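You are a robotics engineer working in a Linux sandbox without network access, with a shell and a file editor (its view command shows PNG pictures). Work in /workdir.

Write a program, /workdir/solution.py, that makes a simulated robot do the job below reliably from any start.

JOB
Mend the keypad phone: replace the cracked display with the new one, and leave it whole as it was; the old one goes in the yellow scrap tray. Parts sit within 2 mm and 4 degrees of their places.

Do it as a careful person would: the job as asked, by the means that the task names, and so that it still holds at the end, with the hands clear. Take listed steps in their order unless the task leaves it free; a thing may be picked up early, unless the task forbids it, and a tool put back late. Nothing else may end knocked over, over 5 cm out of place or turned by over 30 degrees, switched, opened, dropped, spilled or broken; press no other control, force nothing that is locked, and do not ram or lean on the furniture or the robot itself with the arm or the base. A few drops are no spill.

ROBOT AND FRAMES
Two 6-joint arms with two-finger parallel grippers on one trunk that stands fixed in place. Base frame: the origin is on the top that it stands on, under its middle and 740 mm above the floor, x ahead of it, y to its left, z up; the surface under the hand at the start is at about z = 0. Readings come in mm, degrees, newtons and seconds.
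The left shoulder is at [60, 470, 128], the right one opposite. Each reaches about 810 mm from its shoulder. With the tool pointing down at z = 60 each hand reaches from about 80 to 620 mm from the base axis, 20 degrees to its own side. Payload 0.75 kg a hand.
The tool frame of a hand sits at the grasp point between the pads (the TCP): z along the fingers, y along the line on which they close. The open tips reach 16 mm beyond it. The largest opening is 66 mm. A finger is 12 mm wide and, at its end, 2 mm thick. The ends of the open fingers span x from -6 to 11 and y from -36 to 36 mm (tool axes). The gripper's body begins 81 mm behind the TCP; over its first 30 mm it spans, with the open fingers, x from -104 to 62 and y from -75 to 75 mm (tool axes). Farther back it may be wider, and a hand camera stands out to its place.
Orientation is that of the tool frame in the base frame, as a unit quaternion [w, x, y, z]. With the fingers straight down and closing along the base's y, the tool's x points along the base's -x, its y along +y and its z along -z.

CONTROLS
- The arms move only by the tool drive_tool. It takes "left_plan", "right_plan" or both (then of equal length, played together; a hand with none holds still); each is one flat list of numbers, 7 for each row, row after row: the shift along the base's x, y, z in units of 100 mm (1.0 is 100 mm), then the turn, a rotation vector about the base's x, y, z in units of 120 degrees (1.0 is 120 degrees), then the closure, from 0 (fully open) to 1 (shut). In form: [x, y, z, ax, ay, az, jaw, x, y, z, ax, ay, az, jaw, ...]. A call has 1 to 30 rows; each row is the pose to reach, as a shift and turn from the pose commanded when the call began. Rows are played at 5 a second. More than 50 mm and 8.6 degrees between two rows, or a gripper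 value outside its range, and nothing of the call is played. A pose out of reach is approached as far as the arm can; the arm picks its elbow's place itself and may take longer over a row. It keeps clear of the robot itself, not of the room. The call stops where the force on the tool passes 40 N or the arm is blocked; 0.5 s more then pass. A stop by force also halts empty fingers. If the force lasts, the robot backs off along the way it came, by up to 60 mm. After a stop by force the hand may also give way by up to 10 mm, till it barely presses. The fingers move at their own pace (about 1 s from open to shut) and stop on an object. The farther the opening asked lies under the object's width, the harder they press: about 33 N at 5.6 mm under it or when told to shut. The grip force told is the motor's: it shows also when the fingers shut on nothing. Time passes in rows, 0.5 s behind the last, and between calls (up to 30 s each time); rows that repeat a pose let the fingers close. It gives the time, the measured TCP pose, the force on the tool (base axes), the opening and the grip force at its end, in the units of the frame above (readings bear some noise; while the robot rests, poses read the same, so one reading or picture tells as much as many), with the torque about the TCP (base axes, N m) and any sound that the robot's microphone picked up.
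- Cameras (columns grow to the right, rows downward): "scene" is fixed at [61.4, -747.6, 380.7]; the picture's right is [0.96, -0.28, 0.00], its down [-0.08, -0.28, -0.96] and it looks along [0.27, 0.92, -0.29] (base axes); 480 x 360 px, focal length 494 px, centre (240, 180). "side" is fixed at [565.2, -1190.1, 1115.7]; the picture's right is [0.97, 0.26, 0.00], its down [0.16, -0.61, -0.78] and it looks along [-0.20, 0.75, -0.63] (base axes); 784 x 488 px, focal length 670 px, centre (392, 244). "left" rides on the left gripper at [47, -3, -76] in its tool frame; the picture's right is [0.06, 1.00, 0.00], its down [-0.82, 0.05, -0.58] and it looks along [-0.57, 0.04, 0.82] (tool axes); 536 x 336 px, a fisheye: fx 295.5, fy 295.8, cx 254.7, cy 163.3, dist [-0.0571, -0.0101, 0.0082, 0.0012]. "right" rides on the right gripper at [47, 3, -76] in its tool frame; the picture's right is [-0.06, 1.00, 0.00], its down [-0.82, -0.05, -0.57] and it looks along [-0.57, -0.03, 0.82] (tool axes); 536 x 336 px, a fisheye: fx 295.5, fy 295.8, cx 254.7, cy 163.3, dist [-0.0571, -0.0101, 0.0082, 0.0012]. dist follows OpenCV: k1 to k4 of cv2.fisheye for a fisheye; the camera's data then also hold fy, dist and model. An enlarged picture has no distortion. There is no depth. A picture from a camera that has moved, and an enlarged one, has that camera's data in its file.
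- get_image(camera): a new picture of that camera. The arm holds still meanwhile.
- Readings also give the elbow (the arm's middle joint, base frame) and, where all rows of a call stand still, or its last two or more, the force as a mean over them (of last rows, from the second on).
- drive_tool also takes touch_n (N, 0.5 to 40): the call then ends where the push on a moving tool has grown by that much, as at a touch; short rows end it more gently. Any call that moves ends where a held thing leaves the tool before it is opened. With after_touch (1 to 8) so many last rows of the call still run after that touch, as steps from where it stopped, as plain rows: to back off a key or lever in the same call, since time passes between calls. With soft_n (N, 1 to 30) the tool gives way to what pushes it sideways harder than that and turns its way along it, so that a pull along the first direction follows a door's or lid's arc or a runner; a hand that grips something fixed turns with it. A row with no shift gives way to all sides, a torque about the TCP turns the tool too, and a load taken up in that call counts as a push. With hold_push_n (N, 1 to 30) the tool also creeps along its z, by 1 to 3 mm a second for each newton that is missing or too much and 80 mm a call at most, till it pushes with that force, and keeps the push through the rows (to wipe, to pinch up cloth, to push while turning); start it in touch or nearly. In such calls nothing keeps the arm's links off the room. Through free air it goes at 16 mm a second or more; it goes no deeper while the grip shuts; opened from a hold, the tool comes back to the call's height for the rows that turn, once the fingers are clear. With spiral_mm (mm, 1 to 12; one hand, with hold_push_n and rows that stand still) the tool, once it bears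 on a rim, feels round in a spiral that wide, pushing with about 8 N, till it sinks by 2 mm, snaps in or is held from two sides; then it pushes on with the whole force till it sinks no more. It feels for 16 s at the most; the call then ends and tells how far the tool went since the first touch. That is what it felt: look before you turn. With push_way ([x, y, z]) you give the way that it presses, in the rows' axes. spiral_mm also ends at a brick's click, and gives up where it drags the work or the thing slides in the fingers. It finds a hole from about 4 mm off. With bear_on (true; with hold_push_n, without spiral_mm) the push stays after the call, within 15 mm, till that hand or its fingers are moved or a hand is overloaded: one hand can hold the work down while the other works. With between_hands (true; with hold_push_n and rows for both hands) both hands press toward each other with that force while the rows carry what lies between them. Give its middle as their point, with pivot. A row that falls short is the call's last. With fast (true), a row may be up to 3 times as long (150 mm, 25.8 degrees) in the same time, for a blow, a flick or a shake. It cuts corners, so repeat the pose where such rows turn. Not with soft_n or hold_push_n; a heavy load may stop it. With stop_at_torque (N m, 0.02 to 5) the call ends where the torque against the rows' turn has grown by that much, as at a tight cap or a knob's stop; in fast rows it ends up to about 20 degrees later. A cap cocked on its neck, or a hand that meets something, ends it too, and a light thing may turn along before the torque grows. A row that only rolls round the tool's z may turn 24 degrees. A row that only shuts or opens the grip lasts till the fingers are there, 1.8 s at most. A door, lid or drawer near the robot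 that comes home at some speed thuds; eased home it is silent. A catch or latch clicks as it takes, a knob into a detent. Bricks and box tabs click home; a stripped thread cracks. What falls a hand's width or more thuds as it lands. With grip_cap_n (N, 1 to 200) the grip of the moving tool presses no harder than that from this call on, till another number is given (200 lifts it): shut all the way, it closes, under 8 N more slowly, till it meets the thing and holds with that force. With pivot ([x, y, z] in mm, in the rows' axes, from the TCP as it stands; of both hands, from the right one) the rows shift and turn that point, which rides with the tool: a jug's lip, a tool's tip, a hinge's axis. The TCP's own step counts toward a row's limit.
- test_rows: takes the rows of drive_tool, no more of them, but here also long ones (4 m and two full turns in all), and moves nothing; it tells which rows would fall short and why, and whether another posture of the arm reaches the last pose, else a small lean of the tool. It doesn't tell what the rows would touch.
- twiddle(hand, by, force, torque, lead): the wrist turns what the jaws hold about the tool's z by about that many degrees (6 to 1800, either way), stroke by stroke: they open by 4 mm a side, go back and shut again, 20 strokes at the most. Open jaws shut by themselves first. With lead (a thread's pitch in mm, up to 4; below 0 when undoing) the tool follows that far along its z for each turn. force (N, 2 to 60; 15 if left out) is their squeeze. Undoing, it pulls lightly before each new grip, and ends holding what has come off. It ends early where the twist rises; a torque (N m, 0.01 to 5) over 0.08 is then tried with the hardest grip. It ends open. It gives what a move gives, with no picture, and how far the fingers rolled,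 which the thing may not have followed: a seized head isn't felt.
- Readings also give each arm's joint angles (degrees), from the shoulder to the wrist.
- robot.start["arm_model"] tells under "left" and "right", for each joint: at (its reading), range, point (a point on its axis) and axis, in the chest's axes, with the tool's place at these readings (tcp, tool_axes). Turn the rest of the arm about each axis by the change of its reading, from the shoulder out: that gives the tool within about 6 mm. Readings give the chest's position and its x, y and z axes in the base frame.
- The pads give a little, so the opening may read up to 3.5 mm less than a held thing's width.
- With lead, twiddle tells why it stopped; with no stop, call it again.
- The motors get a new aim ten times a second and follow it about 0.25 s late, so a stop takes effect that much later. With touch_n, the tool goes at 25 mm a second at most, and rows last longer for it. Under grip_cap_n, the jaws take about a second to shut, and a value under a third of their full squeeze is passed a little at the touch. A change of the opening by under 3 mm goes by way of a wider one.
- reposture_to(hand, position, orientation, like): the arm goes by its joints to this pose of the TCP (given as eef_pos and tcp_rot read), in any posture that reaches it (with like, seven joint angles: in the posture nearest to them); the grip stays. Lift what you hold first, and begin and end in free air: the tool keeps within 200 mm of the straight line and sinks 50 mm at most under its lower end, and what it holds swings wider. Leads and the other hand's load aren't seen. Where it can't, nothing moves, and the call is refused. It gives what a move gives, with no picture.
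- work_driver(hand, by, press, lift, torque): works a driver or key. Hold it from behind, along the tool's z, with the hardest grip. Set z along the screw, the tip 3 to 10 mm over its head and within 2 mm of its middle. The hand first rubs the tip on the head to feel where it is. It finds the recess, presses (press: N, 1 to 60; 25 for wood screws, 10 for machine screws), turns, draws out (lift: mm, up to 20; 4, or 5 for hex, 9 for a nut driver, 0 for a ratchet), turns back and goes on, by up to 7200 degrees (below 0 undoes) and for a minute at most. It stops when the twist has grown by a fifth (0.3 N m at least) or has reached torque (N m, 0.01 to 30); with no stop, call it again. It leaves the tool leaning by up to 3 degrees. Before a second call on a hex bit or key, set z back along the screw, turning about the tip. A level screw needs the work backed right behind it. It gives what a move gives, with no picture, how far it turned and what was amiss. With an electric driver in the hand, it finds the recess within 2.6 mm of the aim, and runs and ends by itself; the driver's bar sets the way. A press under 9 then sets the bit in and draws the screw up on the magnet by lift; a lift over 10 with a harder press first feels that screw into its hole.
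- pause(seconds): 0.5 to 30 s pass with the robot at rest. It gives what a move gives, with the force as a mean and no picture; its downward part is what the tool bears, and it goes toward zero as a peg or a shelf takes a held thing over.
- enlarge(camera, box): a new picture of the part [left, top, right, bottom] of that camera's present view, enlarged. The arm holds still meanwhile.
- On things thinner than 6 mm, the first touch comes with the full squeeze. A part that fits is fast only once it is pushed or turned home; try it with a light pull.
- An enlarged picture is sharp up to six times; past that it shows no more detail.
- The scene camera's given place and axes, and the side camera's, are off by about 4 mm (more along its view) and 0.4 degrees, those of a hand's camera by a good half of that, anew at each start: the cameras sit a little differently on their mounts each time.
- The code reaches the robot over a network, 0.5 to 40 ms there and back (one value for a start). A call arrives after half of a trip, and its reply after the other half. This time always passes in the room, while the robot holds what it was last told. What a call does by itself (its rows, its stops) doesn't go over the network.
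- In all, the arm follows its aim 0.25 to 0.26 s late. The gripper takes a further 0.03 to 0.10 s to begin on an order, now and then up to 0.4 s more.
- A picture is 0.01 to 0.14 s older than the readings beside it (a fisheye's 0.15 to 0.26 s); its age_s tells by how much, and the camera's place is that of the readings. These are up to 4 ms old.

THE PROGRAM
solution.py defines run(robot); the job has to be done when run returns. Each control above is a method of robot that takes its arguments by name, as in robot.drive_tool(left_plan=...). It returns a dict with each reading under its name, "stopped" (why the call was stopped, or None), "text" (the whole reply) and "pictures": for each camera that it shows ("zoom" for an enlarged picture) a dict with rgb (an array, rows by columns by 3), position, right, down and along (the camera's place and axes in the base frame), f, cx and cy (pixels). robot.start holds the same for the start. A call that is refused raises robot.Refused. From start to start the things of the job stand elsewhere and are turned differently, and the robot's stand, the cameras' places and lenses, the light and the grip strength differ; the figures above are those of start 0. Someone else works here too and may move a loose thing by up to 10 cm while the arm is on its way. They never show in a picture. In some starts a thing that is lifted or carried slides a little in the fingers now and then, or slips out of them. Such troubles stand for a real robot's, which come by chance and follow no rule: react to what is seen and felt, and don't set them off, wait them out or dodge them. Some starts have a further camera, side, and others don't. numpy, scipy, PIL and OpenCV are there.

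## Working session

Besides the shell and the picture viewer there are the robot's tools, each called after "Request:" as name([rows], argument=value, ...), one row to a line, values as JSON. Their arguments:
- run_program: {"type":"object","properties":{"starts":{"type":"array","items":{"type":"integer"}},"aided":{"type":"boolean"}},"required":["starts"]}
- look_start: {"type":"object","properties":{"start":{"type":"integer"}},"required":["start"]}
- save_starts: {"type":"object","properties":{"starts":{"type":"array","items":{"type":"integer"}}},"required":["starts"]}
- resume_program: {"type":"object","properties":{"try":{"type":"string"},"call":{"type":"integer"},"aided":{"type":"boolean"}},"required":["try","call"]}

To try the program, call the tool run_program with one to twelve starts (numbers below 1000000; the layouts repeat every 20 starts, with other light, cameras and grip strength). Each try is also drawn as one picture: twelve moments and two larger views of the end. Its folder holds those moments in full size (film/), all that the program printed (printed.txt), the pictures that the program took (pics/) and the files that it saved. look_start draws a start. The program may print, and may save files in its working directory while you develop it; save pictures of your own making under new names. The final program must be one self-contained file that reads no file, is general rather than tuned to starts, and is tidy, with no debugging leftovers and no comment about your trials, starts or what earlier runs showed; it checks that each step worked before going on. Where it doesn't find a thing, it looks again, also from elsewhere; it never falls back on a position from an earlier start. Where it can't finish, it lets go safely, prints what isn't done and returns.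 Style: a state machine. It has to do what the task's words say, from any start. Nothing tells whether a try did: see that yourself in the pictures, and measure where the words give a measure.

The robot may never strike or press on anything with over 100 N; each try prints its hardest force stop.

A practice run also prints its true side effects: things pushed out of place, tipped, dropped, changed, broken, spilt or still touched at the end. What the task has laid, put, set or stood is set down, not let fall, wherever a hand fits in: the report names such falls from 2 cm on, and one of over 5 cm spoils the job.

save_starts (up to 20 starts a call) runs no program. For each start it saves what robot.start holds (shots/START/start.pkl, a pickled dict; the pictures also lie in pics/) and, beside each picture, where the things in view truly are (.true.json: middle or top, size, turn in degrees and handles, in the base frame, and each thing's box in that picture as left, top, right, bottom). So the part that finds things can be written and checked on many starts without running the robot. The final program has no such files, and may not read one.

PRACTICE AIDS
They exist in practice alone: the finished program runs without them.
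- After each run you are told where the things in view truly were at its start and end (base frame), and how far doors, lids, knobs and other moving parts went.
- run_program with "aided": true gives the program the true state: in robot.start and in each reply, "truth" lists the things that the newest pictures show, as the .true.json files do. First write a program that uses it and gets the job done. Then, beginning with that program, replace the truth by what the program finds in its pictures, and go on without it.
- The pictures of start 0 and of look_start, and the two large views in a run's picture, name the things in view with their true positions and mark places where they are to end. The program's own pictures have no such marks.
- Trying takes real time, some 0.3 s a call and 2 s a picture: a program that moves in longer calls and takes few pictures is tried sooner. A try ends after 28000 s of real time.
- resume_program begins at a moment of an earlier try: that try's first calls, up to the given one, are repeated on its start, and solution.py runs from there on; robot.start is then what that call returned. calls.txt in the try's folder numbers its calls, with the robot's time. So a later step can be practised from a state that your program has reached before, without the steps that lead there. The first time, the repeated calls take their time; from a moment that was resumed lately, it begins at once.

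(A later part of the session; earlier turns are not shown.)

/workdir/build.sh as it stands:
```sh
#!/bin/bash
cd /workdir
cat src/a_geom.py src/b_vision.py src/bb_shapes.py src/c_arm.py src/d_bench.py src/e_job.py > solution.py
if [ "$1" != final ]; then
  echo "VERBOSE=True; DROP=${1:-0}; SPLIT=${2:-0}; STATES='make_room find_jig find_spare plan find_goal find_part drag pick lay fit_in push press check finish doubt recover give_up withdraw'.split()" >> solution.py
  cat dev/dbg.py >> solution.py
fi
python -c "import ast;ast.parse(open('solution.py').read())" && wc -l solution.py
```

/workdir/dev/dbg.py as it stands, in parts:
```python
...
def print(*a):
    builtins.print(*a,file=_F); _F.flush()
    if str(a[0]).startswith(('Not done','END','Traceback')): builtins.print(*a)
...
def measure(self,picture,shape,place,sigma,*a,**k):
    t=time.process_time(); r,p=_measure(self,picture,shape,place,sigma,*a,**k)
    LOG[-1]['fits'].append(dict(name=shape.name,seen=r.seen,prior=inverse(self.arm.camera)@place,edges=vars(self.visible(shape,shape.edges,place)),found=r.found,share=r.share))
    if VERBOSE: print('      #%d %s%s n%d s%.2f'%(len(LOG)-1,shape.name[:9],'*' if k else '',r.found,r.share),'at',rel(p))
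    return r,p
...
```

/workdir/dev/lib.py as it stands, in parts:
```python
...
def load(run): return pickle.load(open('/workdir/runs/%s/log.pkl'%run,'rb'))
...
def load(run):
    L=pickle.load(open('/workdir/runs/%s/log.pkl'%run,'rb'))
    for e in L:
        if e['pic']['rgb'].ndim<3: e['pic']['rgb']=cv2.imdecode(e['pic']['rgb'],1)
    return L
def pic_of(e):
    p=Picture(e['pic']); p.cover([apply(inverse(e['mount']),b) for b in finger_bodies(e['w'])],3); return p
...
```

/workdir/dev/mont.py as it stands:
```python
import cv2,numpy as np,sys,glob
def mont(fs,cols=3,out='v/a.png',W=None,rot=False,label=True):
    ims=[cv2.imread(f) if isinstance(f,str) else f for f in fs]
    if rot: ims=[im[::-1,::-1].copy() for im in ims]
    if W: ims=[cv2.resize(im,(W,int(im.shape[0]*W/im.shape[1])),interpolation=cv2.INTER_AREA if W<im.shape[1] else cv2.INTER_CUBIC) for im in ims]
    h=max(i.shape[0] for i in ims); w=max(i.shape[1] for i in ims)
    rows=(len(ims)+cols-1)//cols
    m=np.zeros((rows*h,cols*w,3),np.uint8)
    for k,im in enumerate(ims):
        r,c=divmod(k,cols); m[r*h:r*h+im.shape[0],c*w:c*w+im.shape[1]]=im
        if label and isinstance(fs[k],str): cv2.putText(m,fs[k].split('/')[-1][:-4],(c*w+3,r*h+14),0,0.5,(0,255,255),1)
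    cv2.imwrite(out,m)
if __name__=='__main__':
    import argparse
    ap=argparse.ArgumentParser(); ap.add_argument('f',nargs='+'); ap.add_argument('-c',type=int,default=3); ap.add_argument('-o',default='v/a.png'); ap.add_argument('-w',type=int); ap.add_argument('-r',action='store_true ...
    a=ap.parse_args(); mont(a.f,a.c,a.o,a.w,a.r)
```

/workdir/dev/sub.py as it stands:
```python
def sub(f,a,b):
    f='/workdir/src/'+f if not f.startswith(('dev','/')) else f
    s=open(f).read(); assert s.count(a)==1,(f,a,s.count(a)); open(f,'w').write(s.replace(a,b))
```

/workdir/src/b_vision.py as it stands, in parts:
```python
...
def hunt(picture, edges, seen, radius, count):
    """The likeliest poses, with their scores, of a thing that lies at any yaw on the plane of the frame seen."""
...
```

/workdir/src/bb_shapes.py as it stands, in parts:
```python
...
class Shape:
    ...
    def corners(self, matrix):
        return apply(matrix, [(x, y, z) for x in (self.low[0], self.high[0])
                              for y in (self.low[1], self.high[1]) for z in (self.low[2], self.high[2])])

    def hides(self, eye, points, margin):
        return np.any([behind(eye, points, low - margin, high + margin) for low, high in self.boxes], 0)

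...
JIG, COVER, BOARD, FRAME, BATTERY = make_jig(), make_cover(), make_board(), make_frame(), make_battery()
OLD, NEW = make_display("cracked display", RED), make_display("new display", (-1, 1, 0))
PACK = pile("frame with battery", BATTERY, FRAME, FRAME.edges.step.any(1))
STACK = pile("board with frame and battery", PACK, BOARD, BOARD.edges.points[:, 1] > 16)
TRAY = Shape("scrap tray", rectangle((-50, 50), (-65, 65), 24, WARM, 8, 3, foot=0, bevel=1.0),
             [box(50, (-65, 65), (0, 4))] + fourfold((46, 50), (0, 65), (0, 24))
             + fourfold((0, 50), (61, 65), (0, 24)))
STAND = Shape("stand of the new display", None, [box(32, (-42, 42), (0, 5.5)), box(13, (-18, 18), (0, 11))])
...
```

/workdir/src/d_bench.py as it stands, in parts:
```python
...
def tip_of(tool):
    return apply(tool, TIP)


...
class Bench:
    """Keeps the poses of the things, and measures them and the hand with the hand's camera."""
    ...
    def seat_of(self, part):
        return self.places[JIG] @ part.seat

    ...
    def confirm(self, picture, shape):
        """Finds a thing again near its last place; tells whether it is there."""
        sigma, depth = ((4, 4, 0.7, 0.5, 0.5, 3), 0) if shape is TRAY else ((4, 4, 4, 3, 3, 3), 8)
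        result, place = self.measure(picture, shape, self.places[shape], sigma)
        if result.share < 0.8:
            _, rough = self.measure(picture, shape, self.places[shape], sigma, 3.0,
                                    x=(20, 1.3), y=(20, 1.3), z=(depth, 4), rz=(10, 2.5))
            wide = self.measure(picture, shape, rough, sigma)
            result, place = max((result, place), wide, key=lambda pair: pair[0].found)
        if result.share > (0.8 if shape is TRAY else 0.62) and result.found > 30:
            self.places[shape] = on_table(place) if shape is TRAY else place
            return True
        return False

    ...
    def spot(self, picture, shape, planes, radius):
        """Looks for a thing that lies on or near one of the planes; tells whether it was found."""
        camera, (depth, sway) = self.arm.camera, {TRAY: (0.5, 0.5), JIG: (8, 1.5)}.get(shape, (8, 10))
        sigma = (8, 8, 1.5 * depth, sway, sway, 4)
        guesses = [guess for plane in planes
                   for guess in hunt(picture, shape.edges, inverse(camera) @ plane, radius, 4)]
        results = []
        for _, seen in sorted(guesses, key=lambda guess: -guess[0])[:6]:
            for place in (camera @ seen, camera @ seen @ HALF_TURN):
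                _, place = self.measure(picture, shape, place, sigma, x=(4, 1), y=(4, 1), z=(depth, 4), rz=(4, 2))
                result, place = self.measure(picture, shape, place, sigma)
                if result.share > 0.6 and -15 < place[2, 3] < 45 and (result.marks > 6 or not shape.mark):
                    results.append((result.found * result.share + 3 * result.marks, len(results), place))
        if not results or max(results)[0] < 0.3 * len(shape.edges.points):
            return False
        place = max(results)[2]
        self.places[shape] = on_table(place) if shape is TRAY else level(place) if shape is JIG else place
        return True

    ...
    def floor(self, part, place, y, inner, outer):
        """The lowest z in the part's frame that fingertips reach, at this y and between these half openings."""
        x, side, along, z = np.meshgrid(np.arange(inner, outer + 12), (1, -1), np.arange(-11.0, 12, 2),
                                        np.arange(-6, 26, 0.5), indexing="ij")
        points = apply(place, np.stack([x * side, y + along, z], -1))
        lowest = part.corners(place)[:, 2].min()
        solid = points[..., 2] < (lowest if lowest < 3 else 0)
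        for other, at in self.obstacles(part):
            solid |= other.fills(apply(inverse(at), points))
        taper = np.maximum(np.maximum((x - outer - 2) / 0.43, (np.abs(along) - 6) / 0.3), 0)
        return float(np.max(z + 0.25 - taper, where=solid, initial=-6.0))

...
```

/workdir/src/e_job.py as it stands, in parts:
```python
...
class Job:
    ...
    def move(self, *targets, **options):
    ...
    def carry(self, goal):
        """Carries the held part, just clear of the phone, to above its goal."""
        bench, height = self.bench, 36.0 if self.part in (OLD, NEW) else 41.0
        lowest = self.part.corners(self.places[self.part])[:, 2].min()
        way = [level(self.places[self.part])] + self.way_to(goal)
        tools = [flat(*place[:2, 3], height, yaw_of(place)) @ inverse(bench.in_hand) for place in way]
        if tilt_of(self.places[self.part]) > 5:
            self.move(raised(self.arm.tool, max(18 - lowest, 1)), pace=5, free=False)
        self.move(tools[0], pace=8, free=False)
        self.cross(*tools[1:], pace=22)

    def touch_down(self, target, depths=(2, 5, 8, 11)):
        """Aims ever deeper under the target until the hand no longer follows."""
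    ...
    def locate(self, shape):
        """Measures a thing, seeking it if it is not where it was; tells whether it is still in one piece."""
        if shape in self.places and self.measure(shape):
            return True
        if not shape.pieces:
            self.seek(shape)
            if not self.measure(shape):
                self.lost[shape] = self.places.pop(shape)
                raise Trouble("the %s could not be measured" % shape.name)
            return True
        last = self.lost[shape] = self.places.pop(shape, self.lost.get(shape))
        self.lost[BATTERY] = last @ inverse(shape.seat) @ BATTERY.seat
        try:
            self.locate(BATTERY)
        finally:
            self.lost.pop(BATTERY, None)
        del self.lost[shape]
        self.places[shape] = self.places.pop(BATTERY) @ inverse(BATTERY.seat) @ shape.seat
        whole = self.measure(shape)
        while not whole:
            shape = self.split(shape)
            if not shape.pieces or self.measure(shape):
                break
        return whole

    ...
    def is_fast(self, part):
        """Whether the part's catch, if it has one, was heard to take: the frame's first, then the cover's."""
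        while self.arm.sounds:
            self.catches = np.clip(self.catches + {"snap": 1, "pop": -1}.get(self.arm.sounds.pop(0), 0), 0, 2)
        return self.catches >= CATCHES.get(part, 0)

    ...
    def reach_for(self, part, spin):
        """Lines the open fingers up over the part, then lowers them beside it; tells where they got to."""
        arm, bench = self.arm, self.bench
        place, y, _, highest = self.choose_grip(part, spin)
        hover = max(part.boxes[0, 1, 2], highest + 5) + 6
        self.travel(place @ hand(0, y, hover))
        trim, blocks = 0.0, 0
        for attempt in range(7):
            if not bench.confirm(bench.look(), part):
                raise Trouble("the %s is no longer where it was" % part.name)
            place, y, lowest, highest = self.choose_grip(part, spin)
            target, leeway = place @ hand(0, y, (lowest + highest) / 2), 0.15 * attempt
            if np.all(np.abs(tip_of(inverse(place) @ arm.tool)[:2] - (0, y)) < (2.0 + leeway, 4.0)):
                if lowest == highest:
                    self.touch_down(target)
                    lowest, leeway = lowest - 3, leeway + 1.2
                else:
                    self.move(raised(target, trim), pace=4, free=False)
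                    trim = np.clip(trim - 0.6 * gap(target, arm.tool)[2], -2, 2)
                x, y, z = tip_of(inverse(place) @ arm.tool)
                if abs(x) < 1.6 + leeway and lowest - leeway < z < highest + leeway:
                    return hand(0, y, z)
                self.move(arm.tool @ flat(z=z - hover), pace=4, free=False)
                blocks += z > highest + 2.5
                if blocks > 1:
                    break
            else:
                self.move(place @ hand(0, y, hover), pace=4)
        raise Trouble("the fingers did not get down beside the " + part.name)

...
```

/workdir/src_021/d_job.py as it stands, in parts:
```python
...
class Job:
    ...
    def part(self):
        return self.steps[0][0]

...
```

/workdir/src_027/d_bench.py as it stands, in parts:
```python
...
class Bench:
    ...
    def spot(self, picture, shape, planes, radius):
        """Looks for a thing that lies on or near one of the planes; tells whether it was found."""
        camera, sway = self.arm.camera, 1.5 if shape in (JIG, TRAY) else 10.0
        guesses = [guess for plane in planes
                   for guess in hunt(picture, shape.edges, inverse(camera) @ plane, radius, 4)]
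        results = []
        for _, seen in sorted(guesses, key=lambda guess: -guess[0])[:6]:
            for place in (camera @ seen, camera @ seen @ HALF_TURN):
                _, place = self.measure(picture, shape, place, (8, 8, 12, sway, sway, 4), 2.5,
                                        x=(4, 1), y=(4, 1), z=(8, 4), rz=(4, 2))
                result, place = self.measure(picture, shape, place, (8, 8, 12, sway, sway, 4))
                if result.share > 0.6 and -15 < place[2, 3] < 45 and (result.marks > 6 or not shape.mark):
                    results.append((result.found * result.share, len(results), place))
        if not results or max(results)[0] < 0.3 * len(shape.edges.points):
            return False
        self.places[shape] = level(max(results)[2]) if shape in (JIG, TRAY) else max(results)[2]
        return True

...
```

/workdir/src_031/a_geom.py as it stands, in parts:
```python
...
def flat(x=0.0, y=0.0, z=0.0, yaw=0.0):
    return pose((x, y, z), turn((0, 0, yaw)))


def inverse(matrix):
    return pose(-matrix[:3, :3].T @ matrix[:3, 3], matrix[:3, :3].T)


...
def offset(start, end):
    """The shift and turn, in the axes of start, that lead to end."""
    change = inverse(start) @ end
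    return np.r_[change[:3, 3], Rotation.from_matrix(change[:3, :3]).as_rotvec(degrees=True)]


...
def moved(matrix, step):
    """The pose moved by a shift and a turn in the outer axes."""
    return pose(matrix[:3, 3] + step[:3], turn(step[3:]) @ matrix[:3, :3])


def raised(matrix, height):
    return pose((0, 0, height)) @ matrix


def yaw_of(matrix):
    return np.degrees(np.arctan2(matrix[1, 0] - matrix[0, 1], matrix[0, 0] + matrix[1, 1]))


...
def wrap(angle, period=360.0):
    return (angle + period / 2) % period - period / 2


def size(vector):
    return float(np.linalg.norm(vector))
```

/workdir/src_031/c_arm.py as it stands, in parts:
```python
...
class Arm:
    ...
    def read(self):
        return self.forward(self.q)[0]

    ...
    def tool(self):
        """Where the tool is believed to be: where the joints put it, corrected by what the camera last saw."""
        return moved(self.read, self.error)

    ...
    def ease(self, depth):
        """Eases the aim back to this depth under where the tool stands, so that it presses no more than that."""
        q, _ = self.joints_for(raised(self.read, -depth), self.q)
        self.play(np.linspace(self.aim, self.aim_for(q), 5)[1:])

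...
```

View /workdir/v/a.png

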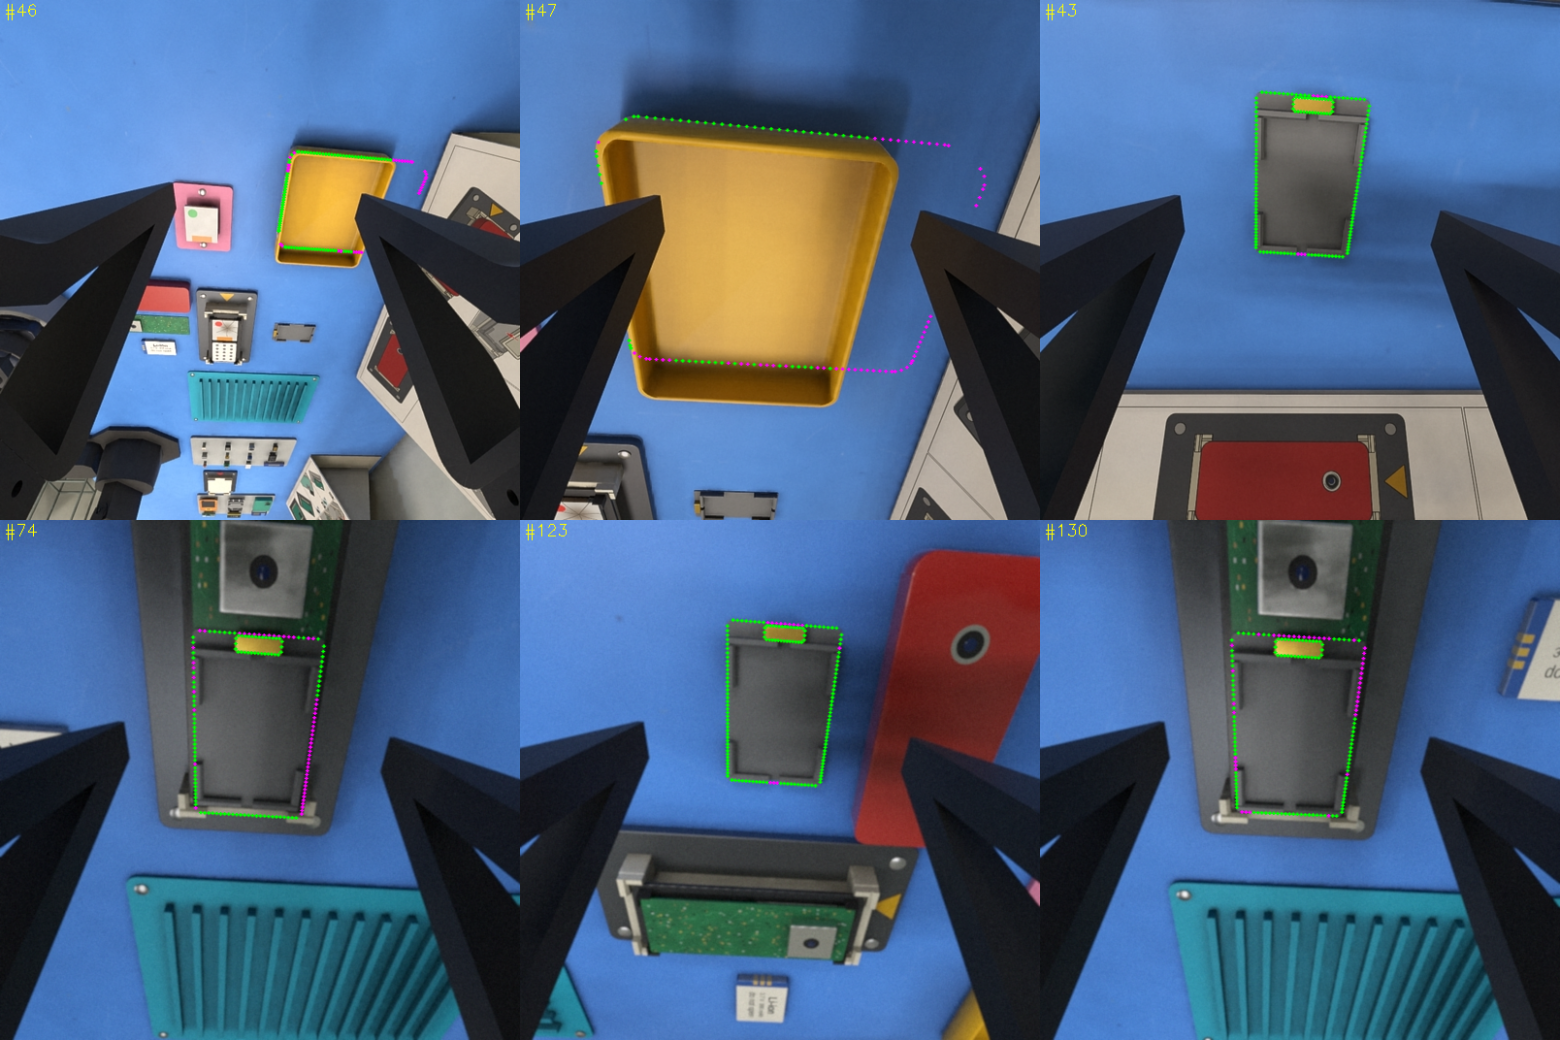

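```bash
cd /workdir && cat >> dev/lib.py <<'E'
SHAPES={s.name:s for s in (JIG,COVER,BOARD,FRAME,BATTERY,OLD,NEW,PACK,STACK,TRAY,STAND)}
class FakeArm:
    def __init__(s,e): s.tool=moved(e['read'],e['error']); s.camera=s.tool@e['mount']; s.mount=e['mount']
def bench_of(e):
    b=Bench(FakeArm(e)); b.places={SHAPES[k]:v for k,v in e['places'].items()}; return b
E
cat > /tmp/r.py <<'E'
exec(open('dev/lib.py').read())
import glob,multiprocessing as mp
cv2.setNumThreads(1)
def spot(self, picture, shape, planes, radius, depth, sway):
    camera=self.arm.camera
    sigma = (8, 8, 1.5 * depth, sway, sway, 4)
    guesses = [guess for plane in planes for guess in hunt(picture, shape.edges, inverse(camera) @ plane, radius, 4)]
    results = []
    for _, seen in sorted(guesses, key=lambda guess: -guess[0])[:6]:
        for place in (camera @ seen,):
            _, place = self.measure(picture, shape, place, sigma, x=(4, 1), y=(4, 1), z=(depth, 4), rz=(4, 2))
            result, place = self.measure(picture, shape, place, sigma)
            if result.share > 0.6 and -15 < place[2, 3] < 45: results.append((result.found * result.share, len(results), place, result.share))
    return max(results) if results else None
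def job(d):
    try: L=load(d[5:])
    except Exception: return []
    out=[]
    for i,e in enumerate(L):
        if 'scrap tray' not in e['places'] and sum(f['name']=='scrap tray' for f in e['fits'])>4 and e['truth'] and tip_of(FakeArm(e).tool)[2]>140:
            T=[t for t in e['truth'] if t['name']=='scrap tray']; S=[t for l in L for t in (l['truth'] or []) if t['name']=='front shell']
            if not T or not S: continue
            b=bench_of(e); p=pic_of(e); x,y,z=tip_of(b.arm.tool); J=b.places[JIG]
            tr=np.array(T[0]['centre'][:2])-S[0]['centre'][:2]; row=[d[5:],i]
            for depth,sway in ((0.5,0.5),(4,0.5),(4,1.0),(8,1.5)):
                r=spot(b,p,TRAY,[flat(x,y-90,0)],0.6*z+55,depth,sway)
                if r is None: row.append('none'); continue
                o=offset(J,r[2]); row.append('%3.0f %.2f d%4.1f a%3.0f z%4.1f'%(r[0],r[3],size(o[:2]-tr),abs(wrap(yaw_of(inverse(J)@r[2])-T[0]['yaw']-90,180)),o[2]))
            out.append(row)
    return out
with mp.Pool(6) as P:
    for o in P.imap(job,sorted(glob.glob('runs/02[789]_*')+glob.glob('runs/03*'))):
        for r in o: print(*r,sep=' | ')
E
nproc; time python /tmp/r.py
```

```text
2
027_start22 | 23 |  83 0.80 d 2.5 a  0 z-0.7 |  80 0.78 d 2.5 a  0 z-1.0 |  77 0.71 d12.6 a  1 z-14.1 |  85 0.79 d 3.9 a  0 z-4.0
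027_start39 | 21 |  84 0.74 d 5.1 a  0 z-2.8 |  84 0.74 d 5.3 a  0 z-3.7 | 103 0.82 d 4.6 a  0 z-5.2 | 103 0.82 d 4.3 a  0 z-4.5
027_start41 | 23 | 113 0.96 d 2.2 a  0 z-2.3 | 113 0.96 d 2.4 a  0 z-2.7 | 114 0.97 d 6.8 a  0 z-6.0 | 114 0.97 d 6.7 a  0 z-5.9
027_start44 | 18 | 150 0.99 d 2.1 a  0 z-1.9 | 148 0.99 d 2.1 a  0 z-2.0 | 148 0.99 d 2.1 a  0 z-2.0 | 148 0.99 d 2.1 a  0 z-2.0
027_start45 | 19 | 124 0.99 d 3.6 a  0 z-1.4 | 124 0.99 d 3.7 a  0 z-1.5 | 124 0.99 d 3.7 a  0 z-1.5 | 124 0.99 d 3.7 a  0 z-1.5
027_start48 | 18 |  42 0.63 d 5.3 a  0 z-0.7 |  47 0.68 d12.7 a  2 z-12.0 |  81 0.89 d13.2 a  1 z-12.8 |  76 0.86 d13.4 a  0 z-13.0
027_start50 | 18 | 111 0.94 d 1.6 a  0 z-2.2 | 123 0.99 d 2.5 a  0 z-4.2 | 123 0.99 d 2.5 a  0 z-4.2 | 123 0.99 d 2.6 a  0 z-4.3
027_start52 | 19 | 125 0.96 d 1.9 a  0 z-1.6 | 125 0.96 d 1.9 a  0 z-1.7 | 127 0.97 d 1.9 a  0 z-1.6 | 127 0.97 d 1.9 a  0 z-1.5
027_start54 | 17 | 100 0.92 d 0.9 a  0 z-2.8 | 113 0.97 d 1.7 a  0 z-5.0 | 113 0.97 d 1.8 a  0 z-5.0 | 113 0.97 d 1.8 a  0 z-5.1
027_start57 | 18 | 132 1.00 d 2.9 a  0 z-2.2 | 132 1.00 d 3.0 a  0 z-2.5 | 132 1.00 d 3.1 a  0 z-2.5 | 132 1.00 d 3.1 a  0 z-2.5
028_start0 | 18 |  57 0.68 d 4.5 a  0 z-4.2 |  90 0.85 d 8.2 a  0 z-13.7 | 102 0.90 d 5.9 a  0 z-9.0 | 102 0.90 d 5.9 a  0 z-9.1
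028_start1 | 20 |  62 0.71 d 7.0 a  0 z-4.0 |  95 0.88 d 9.4 a  0 z-10.5 | 113 0.96 d 7.4 a  0 z-6.2 | 113 0.96 d 7.2 a  0 z-5.9
028_start3 | 17 |  98 0.80 d 1.5 a  0 z 0.1 |  98 0.80 d 1.5 a  0 z-0.0 | 108 0.84 d 1.4 a  0 z-0.4 | 111 0.86 d 1.2 a  0 z-0.5
028_start48 | 20 |  41 0.63 d 5.2 a  0 z-0.5 |  49 0.69 d12.3 a  2 z-11.6 |  81 0.89 d12.7 a  0 z-12.3 |  69 0.82 d12.8 a  0 z-12.6
028_start48 | 21 |  60 0.86 d 0.1 a  0 z-0.2 |  60 0.86 d 0.4 a  0 z-0.6 |  60 0.86 d 0.8 a  0 z-1.2 |  62 0.88 d 1.1 a  0 z-1.8
028_start7 | 18 | 144 0.97 d 2.1 a  0 z-2.3 | 144 0.97 d 2.2 a  0 z-2.5 | 144 0.97 d 2.2 a  0 z-2.4 | 144 0.97 d 2.2 a  0 z-2.3
028_start8 | 17 |  41 0.62 d 5.5 a  0 z-0.5 |  51 0.70 d12.6 a  2 z-11.9 |  69 0.82 d12.9 a  0 z-12.6 |  69 0.82 d13.0 a  0 z-12.8
028_start8 | 18 |  61 0.87 d 0.7 a  0 z-0.2 |  61 0.87 d 0.4 a  0 z-0.6 |  61 0.87 d 0.4 a  0 z-1.0 |  61 0.87 d 0.4 a  0 z-1.2
029_start0 | 25 |  60 0.69 d 4.5 a  0 z-4.2 |  89 0.84 d 8.1 a  0 z-13.9 | 100 0.88 d 5.6 a  0 z-8.8 | 100 0.88 d 5.7 a  0 z-8.9
029_start1 | 18 | 120 0.98 d 2.5 a  0 z-2.8 |  92 0.86 d 9.4 a  0 z-11.7 | 110 0.94 d 7.1 a  0 z-7.0 | 110 0.94 d 6.9 a  0 z-6.6
029_start48 | 17 |  42 0.63 d 4.8 a  0 z-0.8 |  47 0.68 d12.4 a  2 z-12.5 |  79 0.87 d 5.9 a  0 z-6.6 |  64 0.79 d12.9 a  0 z-13.3
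029_start48 | 18 |  60 0.87 d 0.8 a  0 z-0.3 |  60 0.87 d 0.9 a  0 z-1.1 |  60 0.87 d 1.2 a  0 z-1.7 |  64 0.90 d 1.6 a  0 z-2.5
029_start7 | 18 | 144 0.97 d 1.7 a  0 z-2.2 | 144 0.97 d 1.7 a  0 z-2.3 | 144 0.97 d 1.7 a  0 z-2.1 | 144 0.97 d 1.7 a  0 z-2.1
030_start10 | 18 | 118 0.98 d 1.6 a  0 z-2.2 | 120 0.98 d 2.1 a  0 z-3.1 | 120 0.98 d 2.1 a  0 z-3.1 | 120 0.98 d 2.1 a  0 z-3.1
030_start2 | 31 |  93 0.80 d 2.7 a  0 z-0.7 |  93 0.80 d 2.8 a  0 z-1.0 |  75 0.72 d 2.7 a  0 z-0.8 |  75 0.72 d 2.6 a  0 z-0.7
030_start4 | 30 | 150 0.99 d 2.4 a  0 z-1.6 | 150 0.99 d 2.4 a  0 z-1.6 | 150 0.99 d 2.4 a  0 z-1.6 | 150 0.99 d 2.4 a  0 z-1.6
030_start5 | 35 | 121 0.98 d 7.1 a  0 z-0.3 | 121 0.98 d 7.2 a  0 z-0.3 | 121 0.98 d 7.2 a  0 z-0.4 | 121 0.98 d 7.2 a  0 z-0.4
030_start6 | 25 | 122 0.96 d 3.0 a  0 z-2.2 |  89 0.82 d 9.7 a  0 z-11.0 | 102 0.88 d 7.2 a  0 z-5.6 | 102 0.88 d 7.3 a  0 z-5.8
030_start9 | 32 | 124 0.98 d 2.2 a  0 z-1.4 | 124 0.98 d 2.3 a  0 z-1.6 | 124 0.98 d 2.3 a  0 z-1.5 | 124 0.98 d 2.3 a  0 z-1.5
031_start11 | 26 | 131 0.98 d 2.6 a  0 z-0.5 | 129 0.97 d 2.6 a  0 z-0.5 | 131 0.98 d 2.6 a  0 z-0.4 | 131 0.98 d 2.6 a  0 z-0.4
031_start12 | 59 | 131 0.93 d 4.0 a  0 z 0.1 | 131 0.93 d 4.0 a  0 z 0.2 | 108 0.84 d 7.1 a  0 z-1.4 | 109 0.85 d 7.3 a  0 z-1.7
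031_start13 | 21 | 126 1.00 d 1.8 a  0 z-2.4 | 126 1.00 d 2.2 a  0 z-3.2 | 126 1.00 d 2.2 a  0 z-3.1 | 126 1.00 d 2.2 a  0 z-3.1
031_start15 | 20 | 118 0.88 d 2.5 a  0 z-1.1 | 116 0.88 d 2.7 a  0 z-1.2 | 131 0.93 d 2.3 a  0 z-1.1 | 120 0.89 d 2.2 a  0 z-1.0
031_start16 | 24 |  83 0.74 d 5.5 a  0 z-0.3 |  86 0.75 d 5.6 a  0 z-1.9 | 106 0.84 d 4.5 a  0 z-2.7 | 104 0.83 d 4.4 a  0 z-2.2
031_start18 | 36 | 105 0.86 d 2.4 a  0 z-0.6 | 105 0.86 d 2.4 a  0 z-0.7 | 105 0.86 d 2.4 a  0 z-0.6 | 105 0.86 d 2.4 a  0 z-0.6
031_start22 | 17 |  84 0.80 d 2.3 a  0 z-1.1 |  83 0.79 d 2.3 a  0 z-1.2 |  78 0.75 d 3.5 a  0 z-5.5 |  85 0.78 d 3.1 a  0 z-4.4
031_start23 | 48 | 101 0.83 d 2.8 a  0 z-0.7 |  78 0.83 d11.6 a  0 z-3.9 | 108 0.85 d 2.7 a  0 z-0.7 | 113 0.86 d 2.6 a  0 z-0.6
032_start14 | 46 |  62 0.73 d17.6 a 90 z-1.1 |  88 0.83 d 9.1 a  0 z-11.4 |  90 0.85 d 8.5 a  0 z-10.3 | 102 0.90 d 8.4 a  1 z-10.0
032_start17 | 41 | 129 0.99 d 4.1 a  0 z-2.4 | 129 0.99 d 4.4 a  0 z-3.2 | 129 0.99 d 4.4 a  0 z-3.2 | 129 0.99 d 4.4 a  0 z-3.2
032_start19 | 45 |  84 0.74 d 7.3 a  0 z-0.6 | 109 0.85 d 7.0 a  0 z-4.2 | 116 0.88 d 6.3 a  0 z-2.8 | 111 0.86 d 6.1 a  0 z-2.5
real	1m54.052s
user	3m33.469s
sys	0m10.785s
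```

```bash
cd /workdir && cat > /tmp/e.py <<'E'
exec(open('dev/sub.py').read())
sub('d_bench.py','''        camera, (depth, sway) = self.arm.camera, {TRAY: (0.5, 0.5), JIG: (8, 1.5)}.get(shape, (8, 10))
        sigma = (8, 8, 1.5 * depth, sway, sway, 4)
''','''        camera, sway = self.arm.camera, 1.5 if shape in (TRAY, JIG) else 10
        sigma = (8, 8, 12, sway, sway, 4)
''')
sub('d_bench.py','''x=(4, 1), y=(4, 1), z=(depth, 4), rz=(4, 2))''','''x=(4, 1), y=(4, 1), z=(8, 4), rz=(4, 2))''')
sub('d_bench.py','''result.share > 0.6 and -15 < place[2, 3] < 45 and''','''result.share > 0.6 and -18 < shape.bottom(place) < 45 and''')
sub('d_bench.py','''else 0.62) and result.found > 30:''','''else 0.62) and result.found > 30 and shape.bottom(place) > -8:''')
sub('d_bench.py','''        lowest = part.corners(place)[:, 2].min()
        solid = points[..., 2] < (lowest if lowest < 3 else 0)
''','''        solid = points[..., 2] < (part.bottom(place) if part.bottom(place) < 3 else 0)
''')
sub('bb_shapes.py','''    def hides(self''','''    def bottom(self, matrix):
        return self.corners(matrix)[:, 2].min()

    def hides(self''')
sub('e_job.py','''        lowest = self.part.corners(self.places[self.part])[:, 2].min()
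''','''        lowest = self.part.bottom(self.places[self.part])
''')
sub('e_job.py','''                    self.touch_down(target)
                    lowest, leeway''','''                    self.touch_down(target)
                    arm.ease(3.0)
                    lowest, leeway''')
sub('e_job.py','''                    self.move(raised(target, trim), pace=4, free=False)
''','''                    self.move(raised(target, trim), pace=4, free=False)
                    arm.ease(0.0)
''')
sub('e_job.py','''        if shape in self.places and self.measure(shape):
            return True
''','''        if shape is FRAME and self.is_fast(FRAME):
            self.places[FRAME] = self.bench.seat_of(FRAME)
            self.lost.pop(FRAME, None)
            return True
        if shape in self.places and self.measure(shape):
            return True
''')
E
python /tmp/e.py && ./build.sh 2 0
```

```text
1664 solution.py
```

Request:
run_program(starts=[12,13,18,22,23,14,19,0], aided=true)

```text
start 12: the program ran to its end; ended at 473 s after 271 calls; force stops 0; side effects: none; picture: runs/033_start12/film.png
truly, at the start (base frame, mm): new display middle [233.0, 170.0, 14.0], turned -90.0 degrees; front shell middle [263.0, -20.0, 24.0], turned -90.0 degrees; battery cover middle [263.0, -20.0, 29.0], turned -90.0 degrees; yellow scrap tray top [368.0, 195.0, 4.0], turned 90.0 degrees; scrap tray middle [368.0, 195.0, 12.0], turned -90.0 degrees; leaflet middle [561.0, 31.0, 133.0], turned -89.0 degrees; wide camera middle [335.0, -435.0, 15.0], turned -90.0 degrees; loudspeaker middle [279.0, -435.0, 15.0], turned -90.0 degrees; card reader middle [391.0, -435.0, 15.0], turned -90.0 degrees; headphone socket middle [223.0, -435.0, 16.0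], turned -90.0 degrees; zoom camera middle [335.0, -493.0, 15.0], turned -90.0 degrees; vibration motor middle [279.0, -493.0, 15.0], turned -90.0 degrees; camera bezel middle [391.0, -493.0, 15.0], turned -90.0 degrees; small parts board middle [316.0, -493.0, 7.0], turned -90.0 degrees; earpiece middle [223.0, -493.0, 15.0], turned -90.0 degrees
truly, at the end (base frame, mm): new display middle [263.0, 6.0, 24.0], turned -90.0 degrees; front shell middle [263.0, -20.0, 24.0], turned -90.0 degrees; battery cover middle [263.0, -20.0, 29.0], turned -90.0 degrees; cracked display middle [369.0, 196.0, 6.0], turned -90.0 degrees; yellow scrap tray top [368.0, 195.0, 4.0], turned 90.0 degrees; scrap tray middle [368.0, 195.0, 12.0], turned -90.0 degrees; leaflet middle [561.0, 31.0, 133.0], turned -89.0 degrees; wide camera middle [335.0, -435.0, 15.0], turned -90.0 degrees; loudspeaker middle [279.0, -435.0, 15.0], turned -90.0 degrees; card reader middle [391.0, -435.0, 15.0], turned -90.0 degrees; headphone socket middle [223.0, -435.0, 16.0], turned -90.0 degrees; zoom camera middle [335.0, -493.0, 15.0], turned -90.0 degrees; vibration motor middle [279.0, -493.0, 15.0], turned -90.0 degrees; camera bezel middle [391.0, -493.0, 15.0], turned -90.0 degrees; small parts board middle [316.0, -493.0, 7.0], turned -90.0 degrees; earpiece middle [223.0, -493.0, 15.0], turned -90.0 degrees
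END t=472 steps left 0, pictures 69

start 13: the program ran to its end; ended at 509 s after 274 calls; force stops 0; side effects: none; picture: runs/033_start13/film.png
truly, at the start (base frame, mm): new display middle [234.0, 171.0, 14.0], turned -94.0 degrees; front shell middle [263.0, -20.0, 24.0], turned -90.0 degrees; battery cover middle [263.0, -20.0, 29.0], turned -90.0 degrees; yellow scrap tray top [368.0, 195.0, 4.0], turned 90.0 degrees; leaflet middle [584.0, -55.0, 133.0], turned -85.0 degrees; scrap tray middle [368.0, 195.0, 12.0], turned -90.0 degrees; wide camera middle [335.0, -435.0, 15.0], turned -90.0 degrees; loudspeaker middle [279.0, -435.0, 15.0], turned -90.0 degrees; card reader middle [391.0, -435.0, 15.0], turned -90.0 degrees; headphone socket middle [223.0, -435.0, 16.0], turned -90.0 degrees; zoom camera middle [335.0, -493.0, 15.0], turned -90.0 degrees; camera bezel middle [391.0, -493.0, 15.0], turned -90.0 degrees; vibration motor middle [279.0, -493.0, 15.0], turned -90.0 degrees; small parts board middle [316.0, -493.0, 7.0], turned -90.0 degrees
truly, at the end (base frame, mm): new display middle [263.0, 6.0, 24.0], turned -90.0 degrees; front shell middle [263.0, -20.0, 24.0], turned -90.0 degrees; battery cover middle [263.0, -20.0, 29.0], turned -90.0 degrees; cracked display middle [368.0, 194.0, 6.0], turned -90.0 degrees; yellow scrap tray top [368.0, 195.0, 4.0], turned 90.0 degrees; scrap tray middle [368.0, 195.0, 12.0], turned -90.0 degrees; wide camera middle [335.0, -435.0, 15.0], turned -90.0 degrees; loudspeaker middle [279.0, -435.0, 15.0], turned -90.0 degrees; card reader middle [391.0, -435.0, 15.0], turned -90.0 degrees; headphone socket middle [223.0, -435.0, 16.0], turned -90.0 degrees; zoom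 camera middle [335.0, -493.0, 15.0], turned -90.0 degrees; vibration motor middle [279.0, -493.0, 15.0], turned -90.0 degrees; small parts board middle [316.0, -493.0, 7.0], turned -90.0 degrees; camera bezel middle [391.0, -493.0, 15.0], turned -90.0 degrees; earpiece middle [223.0, -493.0, 15.0], turned -90.0 degrees; chip shield middle [335.0, -551.0, 15.0], turned -90.0 degrees
END t=509 steps left 0, pictures 71

start 18: the program ran to its end; ended at 1017 s after 501 calls; force stops 0; side effects: none; picture: runs/033_start18/film.png
truly, at the start (base frame, mm): new display middle [283.0, 270.0, 14.0], turned -90.0 degrees; front shell middle [313.0, 80.0, 24.0], turned -90.0 degrees; battery cover middle [313.0, 80.0, 29.0], turned -90.0 degrees; yellow scrap tray top [418.0, 295.0, 4.0], turned 90.0 degrees; scrap tray middle [418.0, 295.0, 12.0], turned -90.0 degrees; leaflet middle [608.0, 107.0, 133.0], turned -85.0 degrees; headphone socket middle [273.0, -335.0, 16.0], turned -90.0 degrees; loudspeaker middle [329.0, -335.0, 15.0], turned -90.0 degrees; wide camera middle [385.0, -335.0, 15.0], turned -90.0 degrees; card reader middle [441.0, -335.0, 15.0], turned -90.0 degrees; earpiece middle [273.0, -393.0, 15.0], turned -90.0 degrees; vibration motor middle [329.0, -393.0, 15.0], turned -90.0 degrees; zoom camera middle [385.0, -393.0, 15.0], turned -90.0 degrees; small parts board middle [366.0, -393.0, 7.0], turned -90.0 degrees
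truly, at the end (base frame, mm): new display middle [313.0, 106.0, 24.0], turned -90.0 degrees; front shell middle [313.0, 80.0, 24.0], turned -90.0 degrees; battery cover middle [313.0, 80.0, 29.0], turned -90.0 degrees; cracked display middle [417.0, 294.0, 6.0], turned -90.0 degrees; yellow scrap tray top [417.0, 295.0, 4.0], turned 90.0 degrees; scrap tray middle [417.0, 295.0, 12.0], turned -90.0 degrees; loudspeaker middle [329.0, -335.0, 15.0], turned -90.0 degrees; headphone socket middle [273.0, -335.0, 16.0], turned -90.0 degrees; vibration motor middle [329.0, -393.0, 15.0], turned -90.0 degrees; wide camera middle [385.0, -335.0, 15.0], turned -90.0 degrees; earpiece middle [273.0, -393.0, 15.0], turned -90.0 degrees; zoom camera middle [385.0, -393.0, 15.0], turned -90.0 degrees; small parts board middle [366.0, -393.0, 7.0], turned -90.0 degrees; card reader middle [441.0, -335.0, 15.0], turned -90.0 degrees; port board middle [329.0, -451.0, 15.0], turned -90.0 degrees; leaflet middle [608.0, 107.0, 133.0], turned -85.0 degrees
END t=1016 steps left 0, pictures 130

start 22: the program ran to its end; ended at 458 s after 244 calls; force stops 0; side effects: none; picture: runs/033_start22/film.png
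truly, at the start (base frame, mm): new display middle [283.0, 270.0, 14.0], turned -90.0 degrees; battery cover middle [313.0, 80.0, 29.0], turned -90.0 degrees; yellow scrap tray top [418.0, 295.0, 4.0], turned 90.0 degrees; chip shield middle [385.0, -451.0, 15.0], turned -90.0 degrees; port board middle [329.0, -451.0, 15.0], turned -90.0 degrees; speaker cover middle [453.0, -451.0, 9.0], turned -90.0 degrees; zoom camera middle [385.0, -393.0, 15.0], turned -90.0 degrees; camera bezel middle [441.0, -393.0, 15.0], turned -90.0 degrees; vibration motor middle [329.0, -393.0, 15.0], turned -90.0 degrees; small parts board middle [366.0, -393.0, 7.0], turned -90.0 degrees; selfie camera middle [273.0, -451.0, 15.0], turned -90.0 degrees; wide camera middle [385.0, -335.0, 15.0], turned -90.0 degrees; earpiece middle [273.0, -393.0, 15.0], turned -90.0 degrees; card reader middle [441.0, -335.0, 15.0], turned -90.0 degrees; loudspeaker middle [329.0, -335.0, 15.0], turned -90.0 degrees; headphone socket middle [273.0, -335.0, 16.0], turned -90.0 degrees
truly, at the end (base frame, mm): new display middle [313.0, 106.0, 24.0], turned -90.0 degrees; front shell middle [313.0, 80.0, 24.0], turned -90.0 degrees; battery cover middle [313.0, 80.0, 29.0], turned -90.0 degrees; cracked display middle [419.0, 293.0, 6.0], turned -90.0 degrees; yellow scrap tray top [418.0, 295.0, 4.0], turned 90.0 degrees; scrap tray middle [418.0, 295.0, 12.0], turned -90.0 degrees; loudspeaker middle [329.0, -335.0, 15.0], turned -90.0 degrees; headphone socket middle [273.0, -335.0, 16.0], turned -90.0 degrees; wide camera middle [385.0, -335.0, 15.0], turned -90.0 degrees; vibration motor middle [329.0, -393.0, 15.0], turned -90.0 degrees; leaflet middle [608.0, 137.0, 133.0], turned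 -84.0 degrees; earpiece middle [273.0, -393.0, 15.0], turned -90.0 degrees; zoom camera middle [385.0, -393.0, 15.0], turned -90.0 degrees; small parts board middle [366.0, -393.0, 7.0], turned -90.0 degrees; card reader middle [441.0, -335.0, 15.0], turned -90.0 degrees; port board middle [329.0, -451.0, 15.0], turned -90.0 degrees
END t=458 steps left 0, pictures 62

start 23: the program ran to its end; ended at 592 s after 326 calls; force stops 0; side effects: none; picture: runs/033_start23/film.png
truly, at the start (base frame, mm): new display middle [233.0, 270.0, 14.0], turned -90.0 degrees; front shell middle [263.0, 80.0, 24.0], turned -90.0 degrees; battery cover middle [263.0, 80.0, 29.0], turned -90.0 degrees; yellow scrap tray top [368.0, 295.0, 4.0], turned 90.0 degrees; speaker cover middle [403.0, -451.0, 9.0], turned -90.0 degrees; chip shield middle [335.0, -451.0, 15.0], turned -90.0 degrees; camera bezel middle [391.0, -393.0, 15.0], turned -90.0 degrees; zoom camera middle [335.0, -393.0, 15.0], turned -90.0 degrees; port board middle [279.0, -451.0, 15.0], turned -90.0 degrees; small parts board middle [316.0, -393.0, 7.0], turned -90.0 degrees; card reader middle [391.0, -335.0, 15.0], turned -90.0 degrees; vibration motor middle [279.0, -393.0, 15.0], turned -90.0 degrees; wide camera middle [335.0, -335.0, 15.0], turned -90.0 degrees; selfie camera middle [223.0, -451.0, 15.0], turned -90.0 degrees; loudspeaker middle [279.0, -335.0, 15.0], turned -90.0 degrees; earpiece middle [223.0, -393.0, 15.0], turned -90.0 degrees
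truly, at the end (base frame, mm): new display middle [263.0, 106.0, 24.0], turned -90.0 degrees; front shell middle [263.0, 80.0, 24.0], turned -90.0 degrees; battery cover middle [263.0, 80.0, 29.0], turned -90.0 degrees; cracked display middle [370.0, 293.0, 6.0], turned -90.0 degrees; yellow scrap tray top [368.0, 295.0, 4.0], turned 90.0 degrees; scrap tray middle [368.0, 295.0, 12.0], turned -90.0 degrees; wide camera middle [335.0, -335.0, 15.0], turned -90.0 degrees; loudspeaker middle [279.0, -335.0, 15.0], turned -90.0 degrees; zoom camera middle [335.0, -393.0, 15.0], turned -90.0 degrees; card reader middle [391.0, -335.0, 15.0], turned -90.0 degrees; vibration motor middle [279.0, -393.0, 15.0], turned -90.0 degrees; camera bezel middle [391.0, -393.0, 15.0], turned -90.0 degrees; headphone socket middle [223.0, -335.0, 16.0], turned -90.0 degrees; small parts board middle [316.0, -393.0, 7.0], turned -90.0 degrees; earpiece middle [223.0, -393.0, 15.0], turned -90.0 degrees; chip shield middle [335.0, -451.0, 15.0], turned -90.0 degrees
END t=592 steps left 0, pictures 92

start 14: the program ran to its end; ended at 449 s after 248 calls; force stops 0; side effects: none; picture: runs/033_start14/film.png
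truly, at the start (base frame, mm): new display middle [233.0, 170.0, 14.0], turned -90.0 degrees; front shell middle [263.0, -20.0, 24.0], turned -90.0 degrees; battery cover middle [263.0, -20.0, 29.0], turned -90.0 degrees; yellow scrap tray top [368.0, 195.0, 4.0], turned 90.0 degrees; scrap tray middle [368.0, 195.0, 12.0], turned -90.0 degrees; leaflet middle [581.0, 83.0, 133.0], turned -85.0 degrees; loudspeaker middle [279.0, -435.0, 15.0], turned -90.0 degrees; wide camera middle [335.0, -435.0, 15.0], turned -90.0 degrees; headphone socket middle [223.0, -435.0, 16.0], turned -90.0 degrees
truly, at the end (base frame, mm): new display middle [263.0, 6.0, 24.0], turned -90.0 degrees; front shell middle [263.0, -20.0, 24.0], turned -90.0 degrees; battery cover middle [263.0, -20.0, 29.0], turned -90.0 degrees; cracked display middle [369.0, 194.0, 6.0], turned -90.0 degrees; yellow scrap tray top [368.0, 195.0, 4.0], turned 90.0 degrees; scrap tray middle [368.0, 195.0, 12.0], turned -90.0 degrees; leaflet middle [581.0, 83.0, 133.0], turned -85.0 degrees; wide camera middle [335.0, -435.0, 15.0], turned -90.0 degrees; loudspeaker middle [279.0, -435.0, 15.0], turned -90.0 degrees; card reader middle [391.0, -435.0, 15.0], turned -90.0 degrees; headphone socket middle [223.0, -435.0, 16.0], turned -90.0 degrees; zoom camera middle [335.0, -493.0, 15.0], turned -90.0 degrees; vibration motor middle [279.0, -493.0, 15.0], turned -90.0 degrees; camera bezel middle [391.0, -493.0, 15.0], turned -90.0 degrees; small parts board middle [316.0, -493.0, 7.0], turned -90.0 degrees; earpiece middle [223.0, -493.0, 15.0], turned -90.0 degrees
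END t=449 steps left 0, pictures 65

start 19: the program ran to its end; ended at 467 s after 260 calls; force stops 0; side effects: none; picture: runs/033_start19/film.png
truly, at the start (base frame, mm): new display middle [233.0, 170.0, 14.0], turned -90.0 degrees; front shell middle [263.0, -20.0, 24.0], turned -90.0 degrees; battery cover middle [263.0, -20.0, 29.0], turned -90.0 degrees; yellow scrap tray top [368.0, 195.0, 4.0], turned 90.0 degrees; scrap tray middle [368.0, 195.0, 12.0], turned -90.0 degrees; leaflet middle [564.0, -70.0, 133.0], turned -83.0 degrees; loudspeaker middle [279.0, -435.0, 15.0], turned -90.0 degrees; wide camera middle [335.0, -435.0, 15.0], turned -90.0 degrees; headphone socket middle [223.0, -435.0, 16.0], turned -90.0 degrees
truly, at the end (base frame, mm): new display middle [263.0, 6.0, 24.0], turned -90.0 degrees; front shell middle [263.0, -20.0, 24.0], turned -90.0 degrees; battery cover middle [263.0, -20.0, 29.0], turned -90.0 degrees; cracked display middle [369.0, 195.0, 6.0], turned -90.0 degrees; yellow scrap tray top [368.0, 195.0, 4.0], turned 90.0 degrees; scrap tray middle [368.0, 195.0, 12.0], turned -90.0 degrees; wide camera middle [335.0, -435.0, 15.0], turned -90.0 degrees; loudspeaker middle [279.0, -435.0, 15.0], turned -90.0 degrees; card reader middle [391.0, -435.0, 15.0], turned -90.0 degrees; headphone socket middle [223.0, -435.0, 16.0], turned -90.0 degrees; zoom camera middle [335.0, -493.0, 15.0], turned -90.0 degrees; vibration motor middle [279.0, -493.0, 15.0], turned -90.0 degrees; camera bezel middle [391.0, -493.0, 15.0], turned -90.0 degrees; small parts board middle [316.0, -493.0, 7.0], turned -90.0 degrees; earpiece middle [223.0, -493.0, 15.0], turned -90.0 degrees; chip shield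 middle [335.0, -551.0, 15.0], turned -90.0 degrees
END t=467 steps left 0, pictures 68

start 0: the program ran to its end; ended at 677 s after 219 calls; force stops 0; side effects: none; picture: runs/033_start0/film.png
truly, at the start (base frame, mm): new display middle [233.0, 170.0, 14.0], turned -90.0 degrees; front shell middle [263.0, -20.0, 24.0], turned -90.0 degrees; battery cover middle [263.0, -20.0, 29.0], turned -90.0 degrees; yellow scrap tray top [368.0, 195.0, 4.0], turned 90.0 degrees; scrap tray middle [368.0, 195.0, 12.0], turned -90.0 degrees; leaflet middle [580.0, -48.0, 133.0], turned -86.0 degrees; wide camera middle [335.0, -435.0, 15.0], turned -90.0 degrees; loudspeaker middle [279.0, -435.0, 15.0], turned -90.0 degrees; card reader middle [391.0, -435.0, 15.0], turned -90.0 degrees; headphone socket middle [223.0, -435.0, 16.0], turned -90.0 degrees; zoom camera middle [335.0, -493.0, 15.0], turned -90.0 degrees; camera bezel middle [391.0, -493.0, 15.0], turned -90.0 degrees; vibration motor middle [279.0, -493.0, 15.0], turned -90.0 degrees; small parts board middle [316.0, -493.0, 7.0], turned -90.0 degrees
truly, at the end (base frame, mm): new display middle [233.0, 170.0, 14.0], turned -90.0 degrees; keypad middle [263.0, -45.0, 24.0], turned -90.0 degrees; circuit board middle [247.0, -17.0, 29.0], turned 1.0 degrees; block battery middle [267.0, -17.0, 31.0], turned 0.0 degrees; front shell middle [263.0, -20.0, 24.0], turned -90.0 degrees; battery frame middle [265.0, -17.0, 29.0], turned 1.0 degrees; battery cover middle [159.0, 52.0, 7.0], turned -1.0 degrees; cracked display middle [263.0, 6.0, 24.0], turned -90.0 degrees; yellow scrap tray top [368.0, 195.0, 4.0], turned 90.0 degrees; wide camera middle [335.0, -435.0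, 15.0], turned -90.0 degrees; loudspeaker middle [279.0, -435.0, 15.0], turned -90.0 degrees; card reader middle [391.0, -435.0, 15.0], turned -90.0 degrees; headphone socket middle [223.0, -435.0, 16.0], turned -90.0 degrees; scrap tray middle [368.0, 195.0, 12.0], turned -90.0 degrees; zoom camera middle [335.0, -493.0, 15.0], turned -90.0 degrees; vibration motor middle [279.0, -493.0, 15.0], turned -90.0 degrees
Not done: the cracked display is not known to be in the scrap tray.
Not done: the new display is not fitted.
Not done: the board with frame and battery is not fitted.
Not done: the battery cover is not fitted.
END t=677 steps left 4, pictures 71
```

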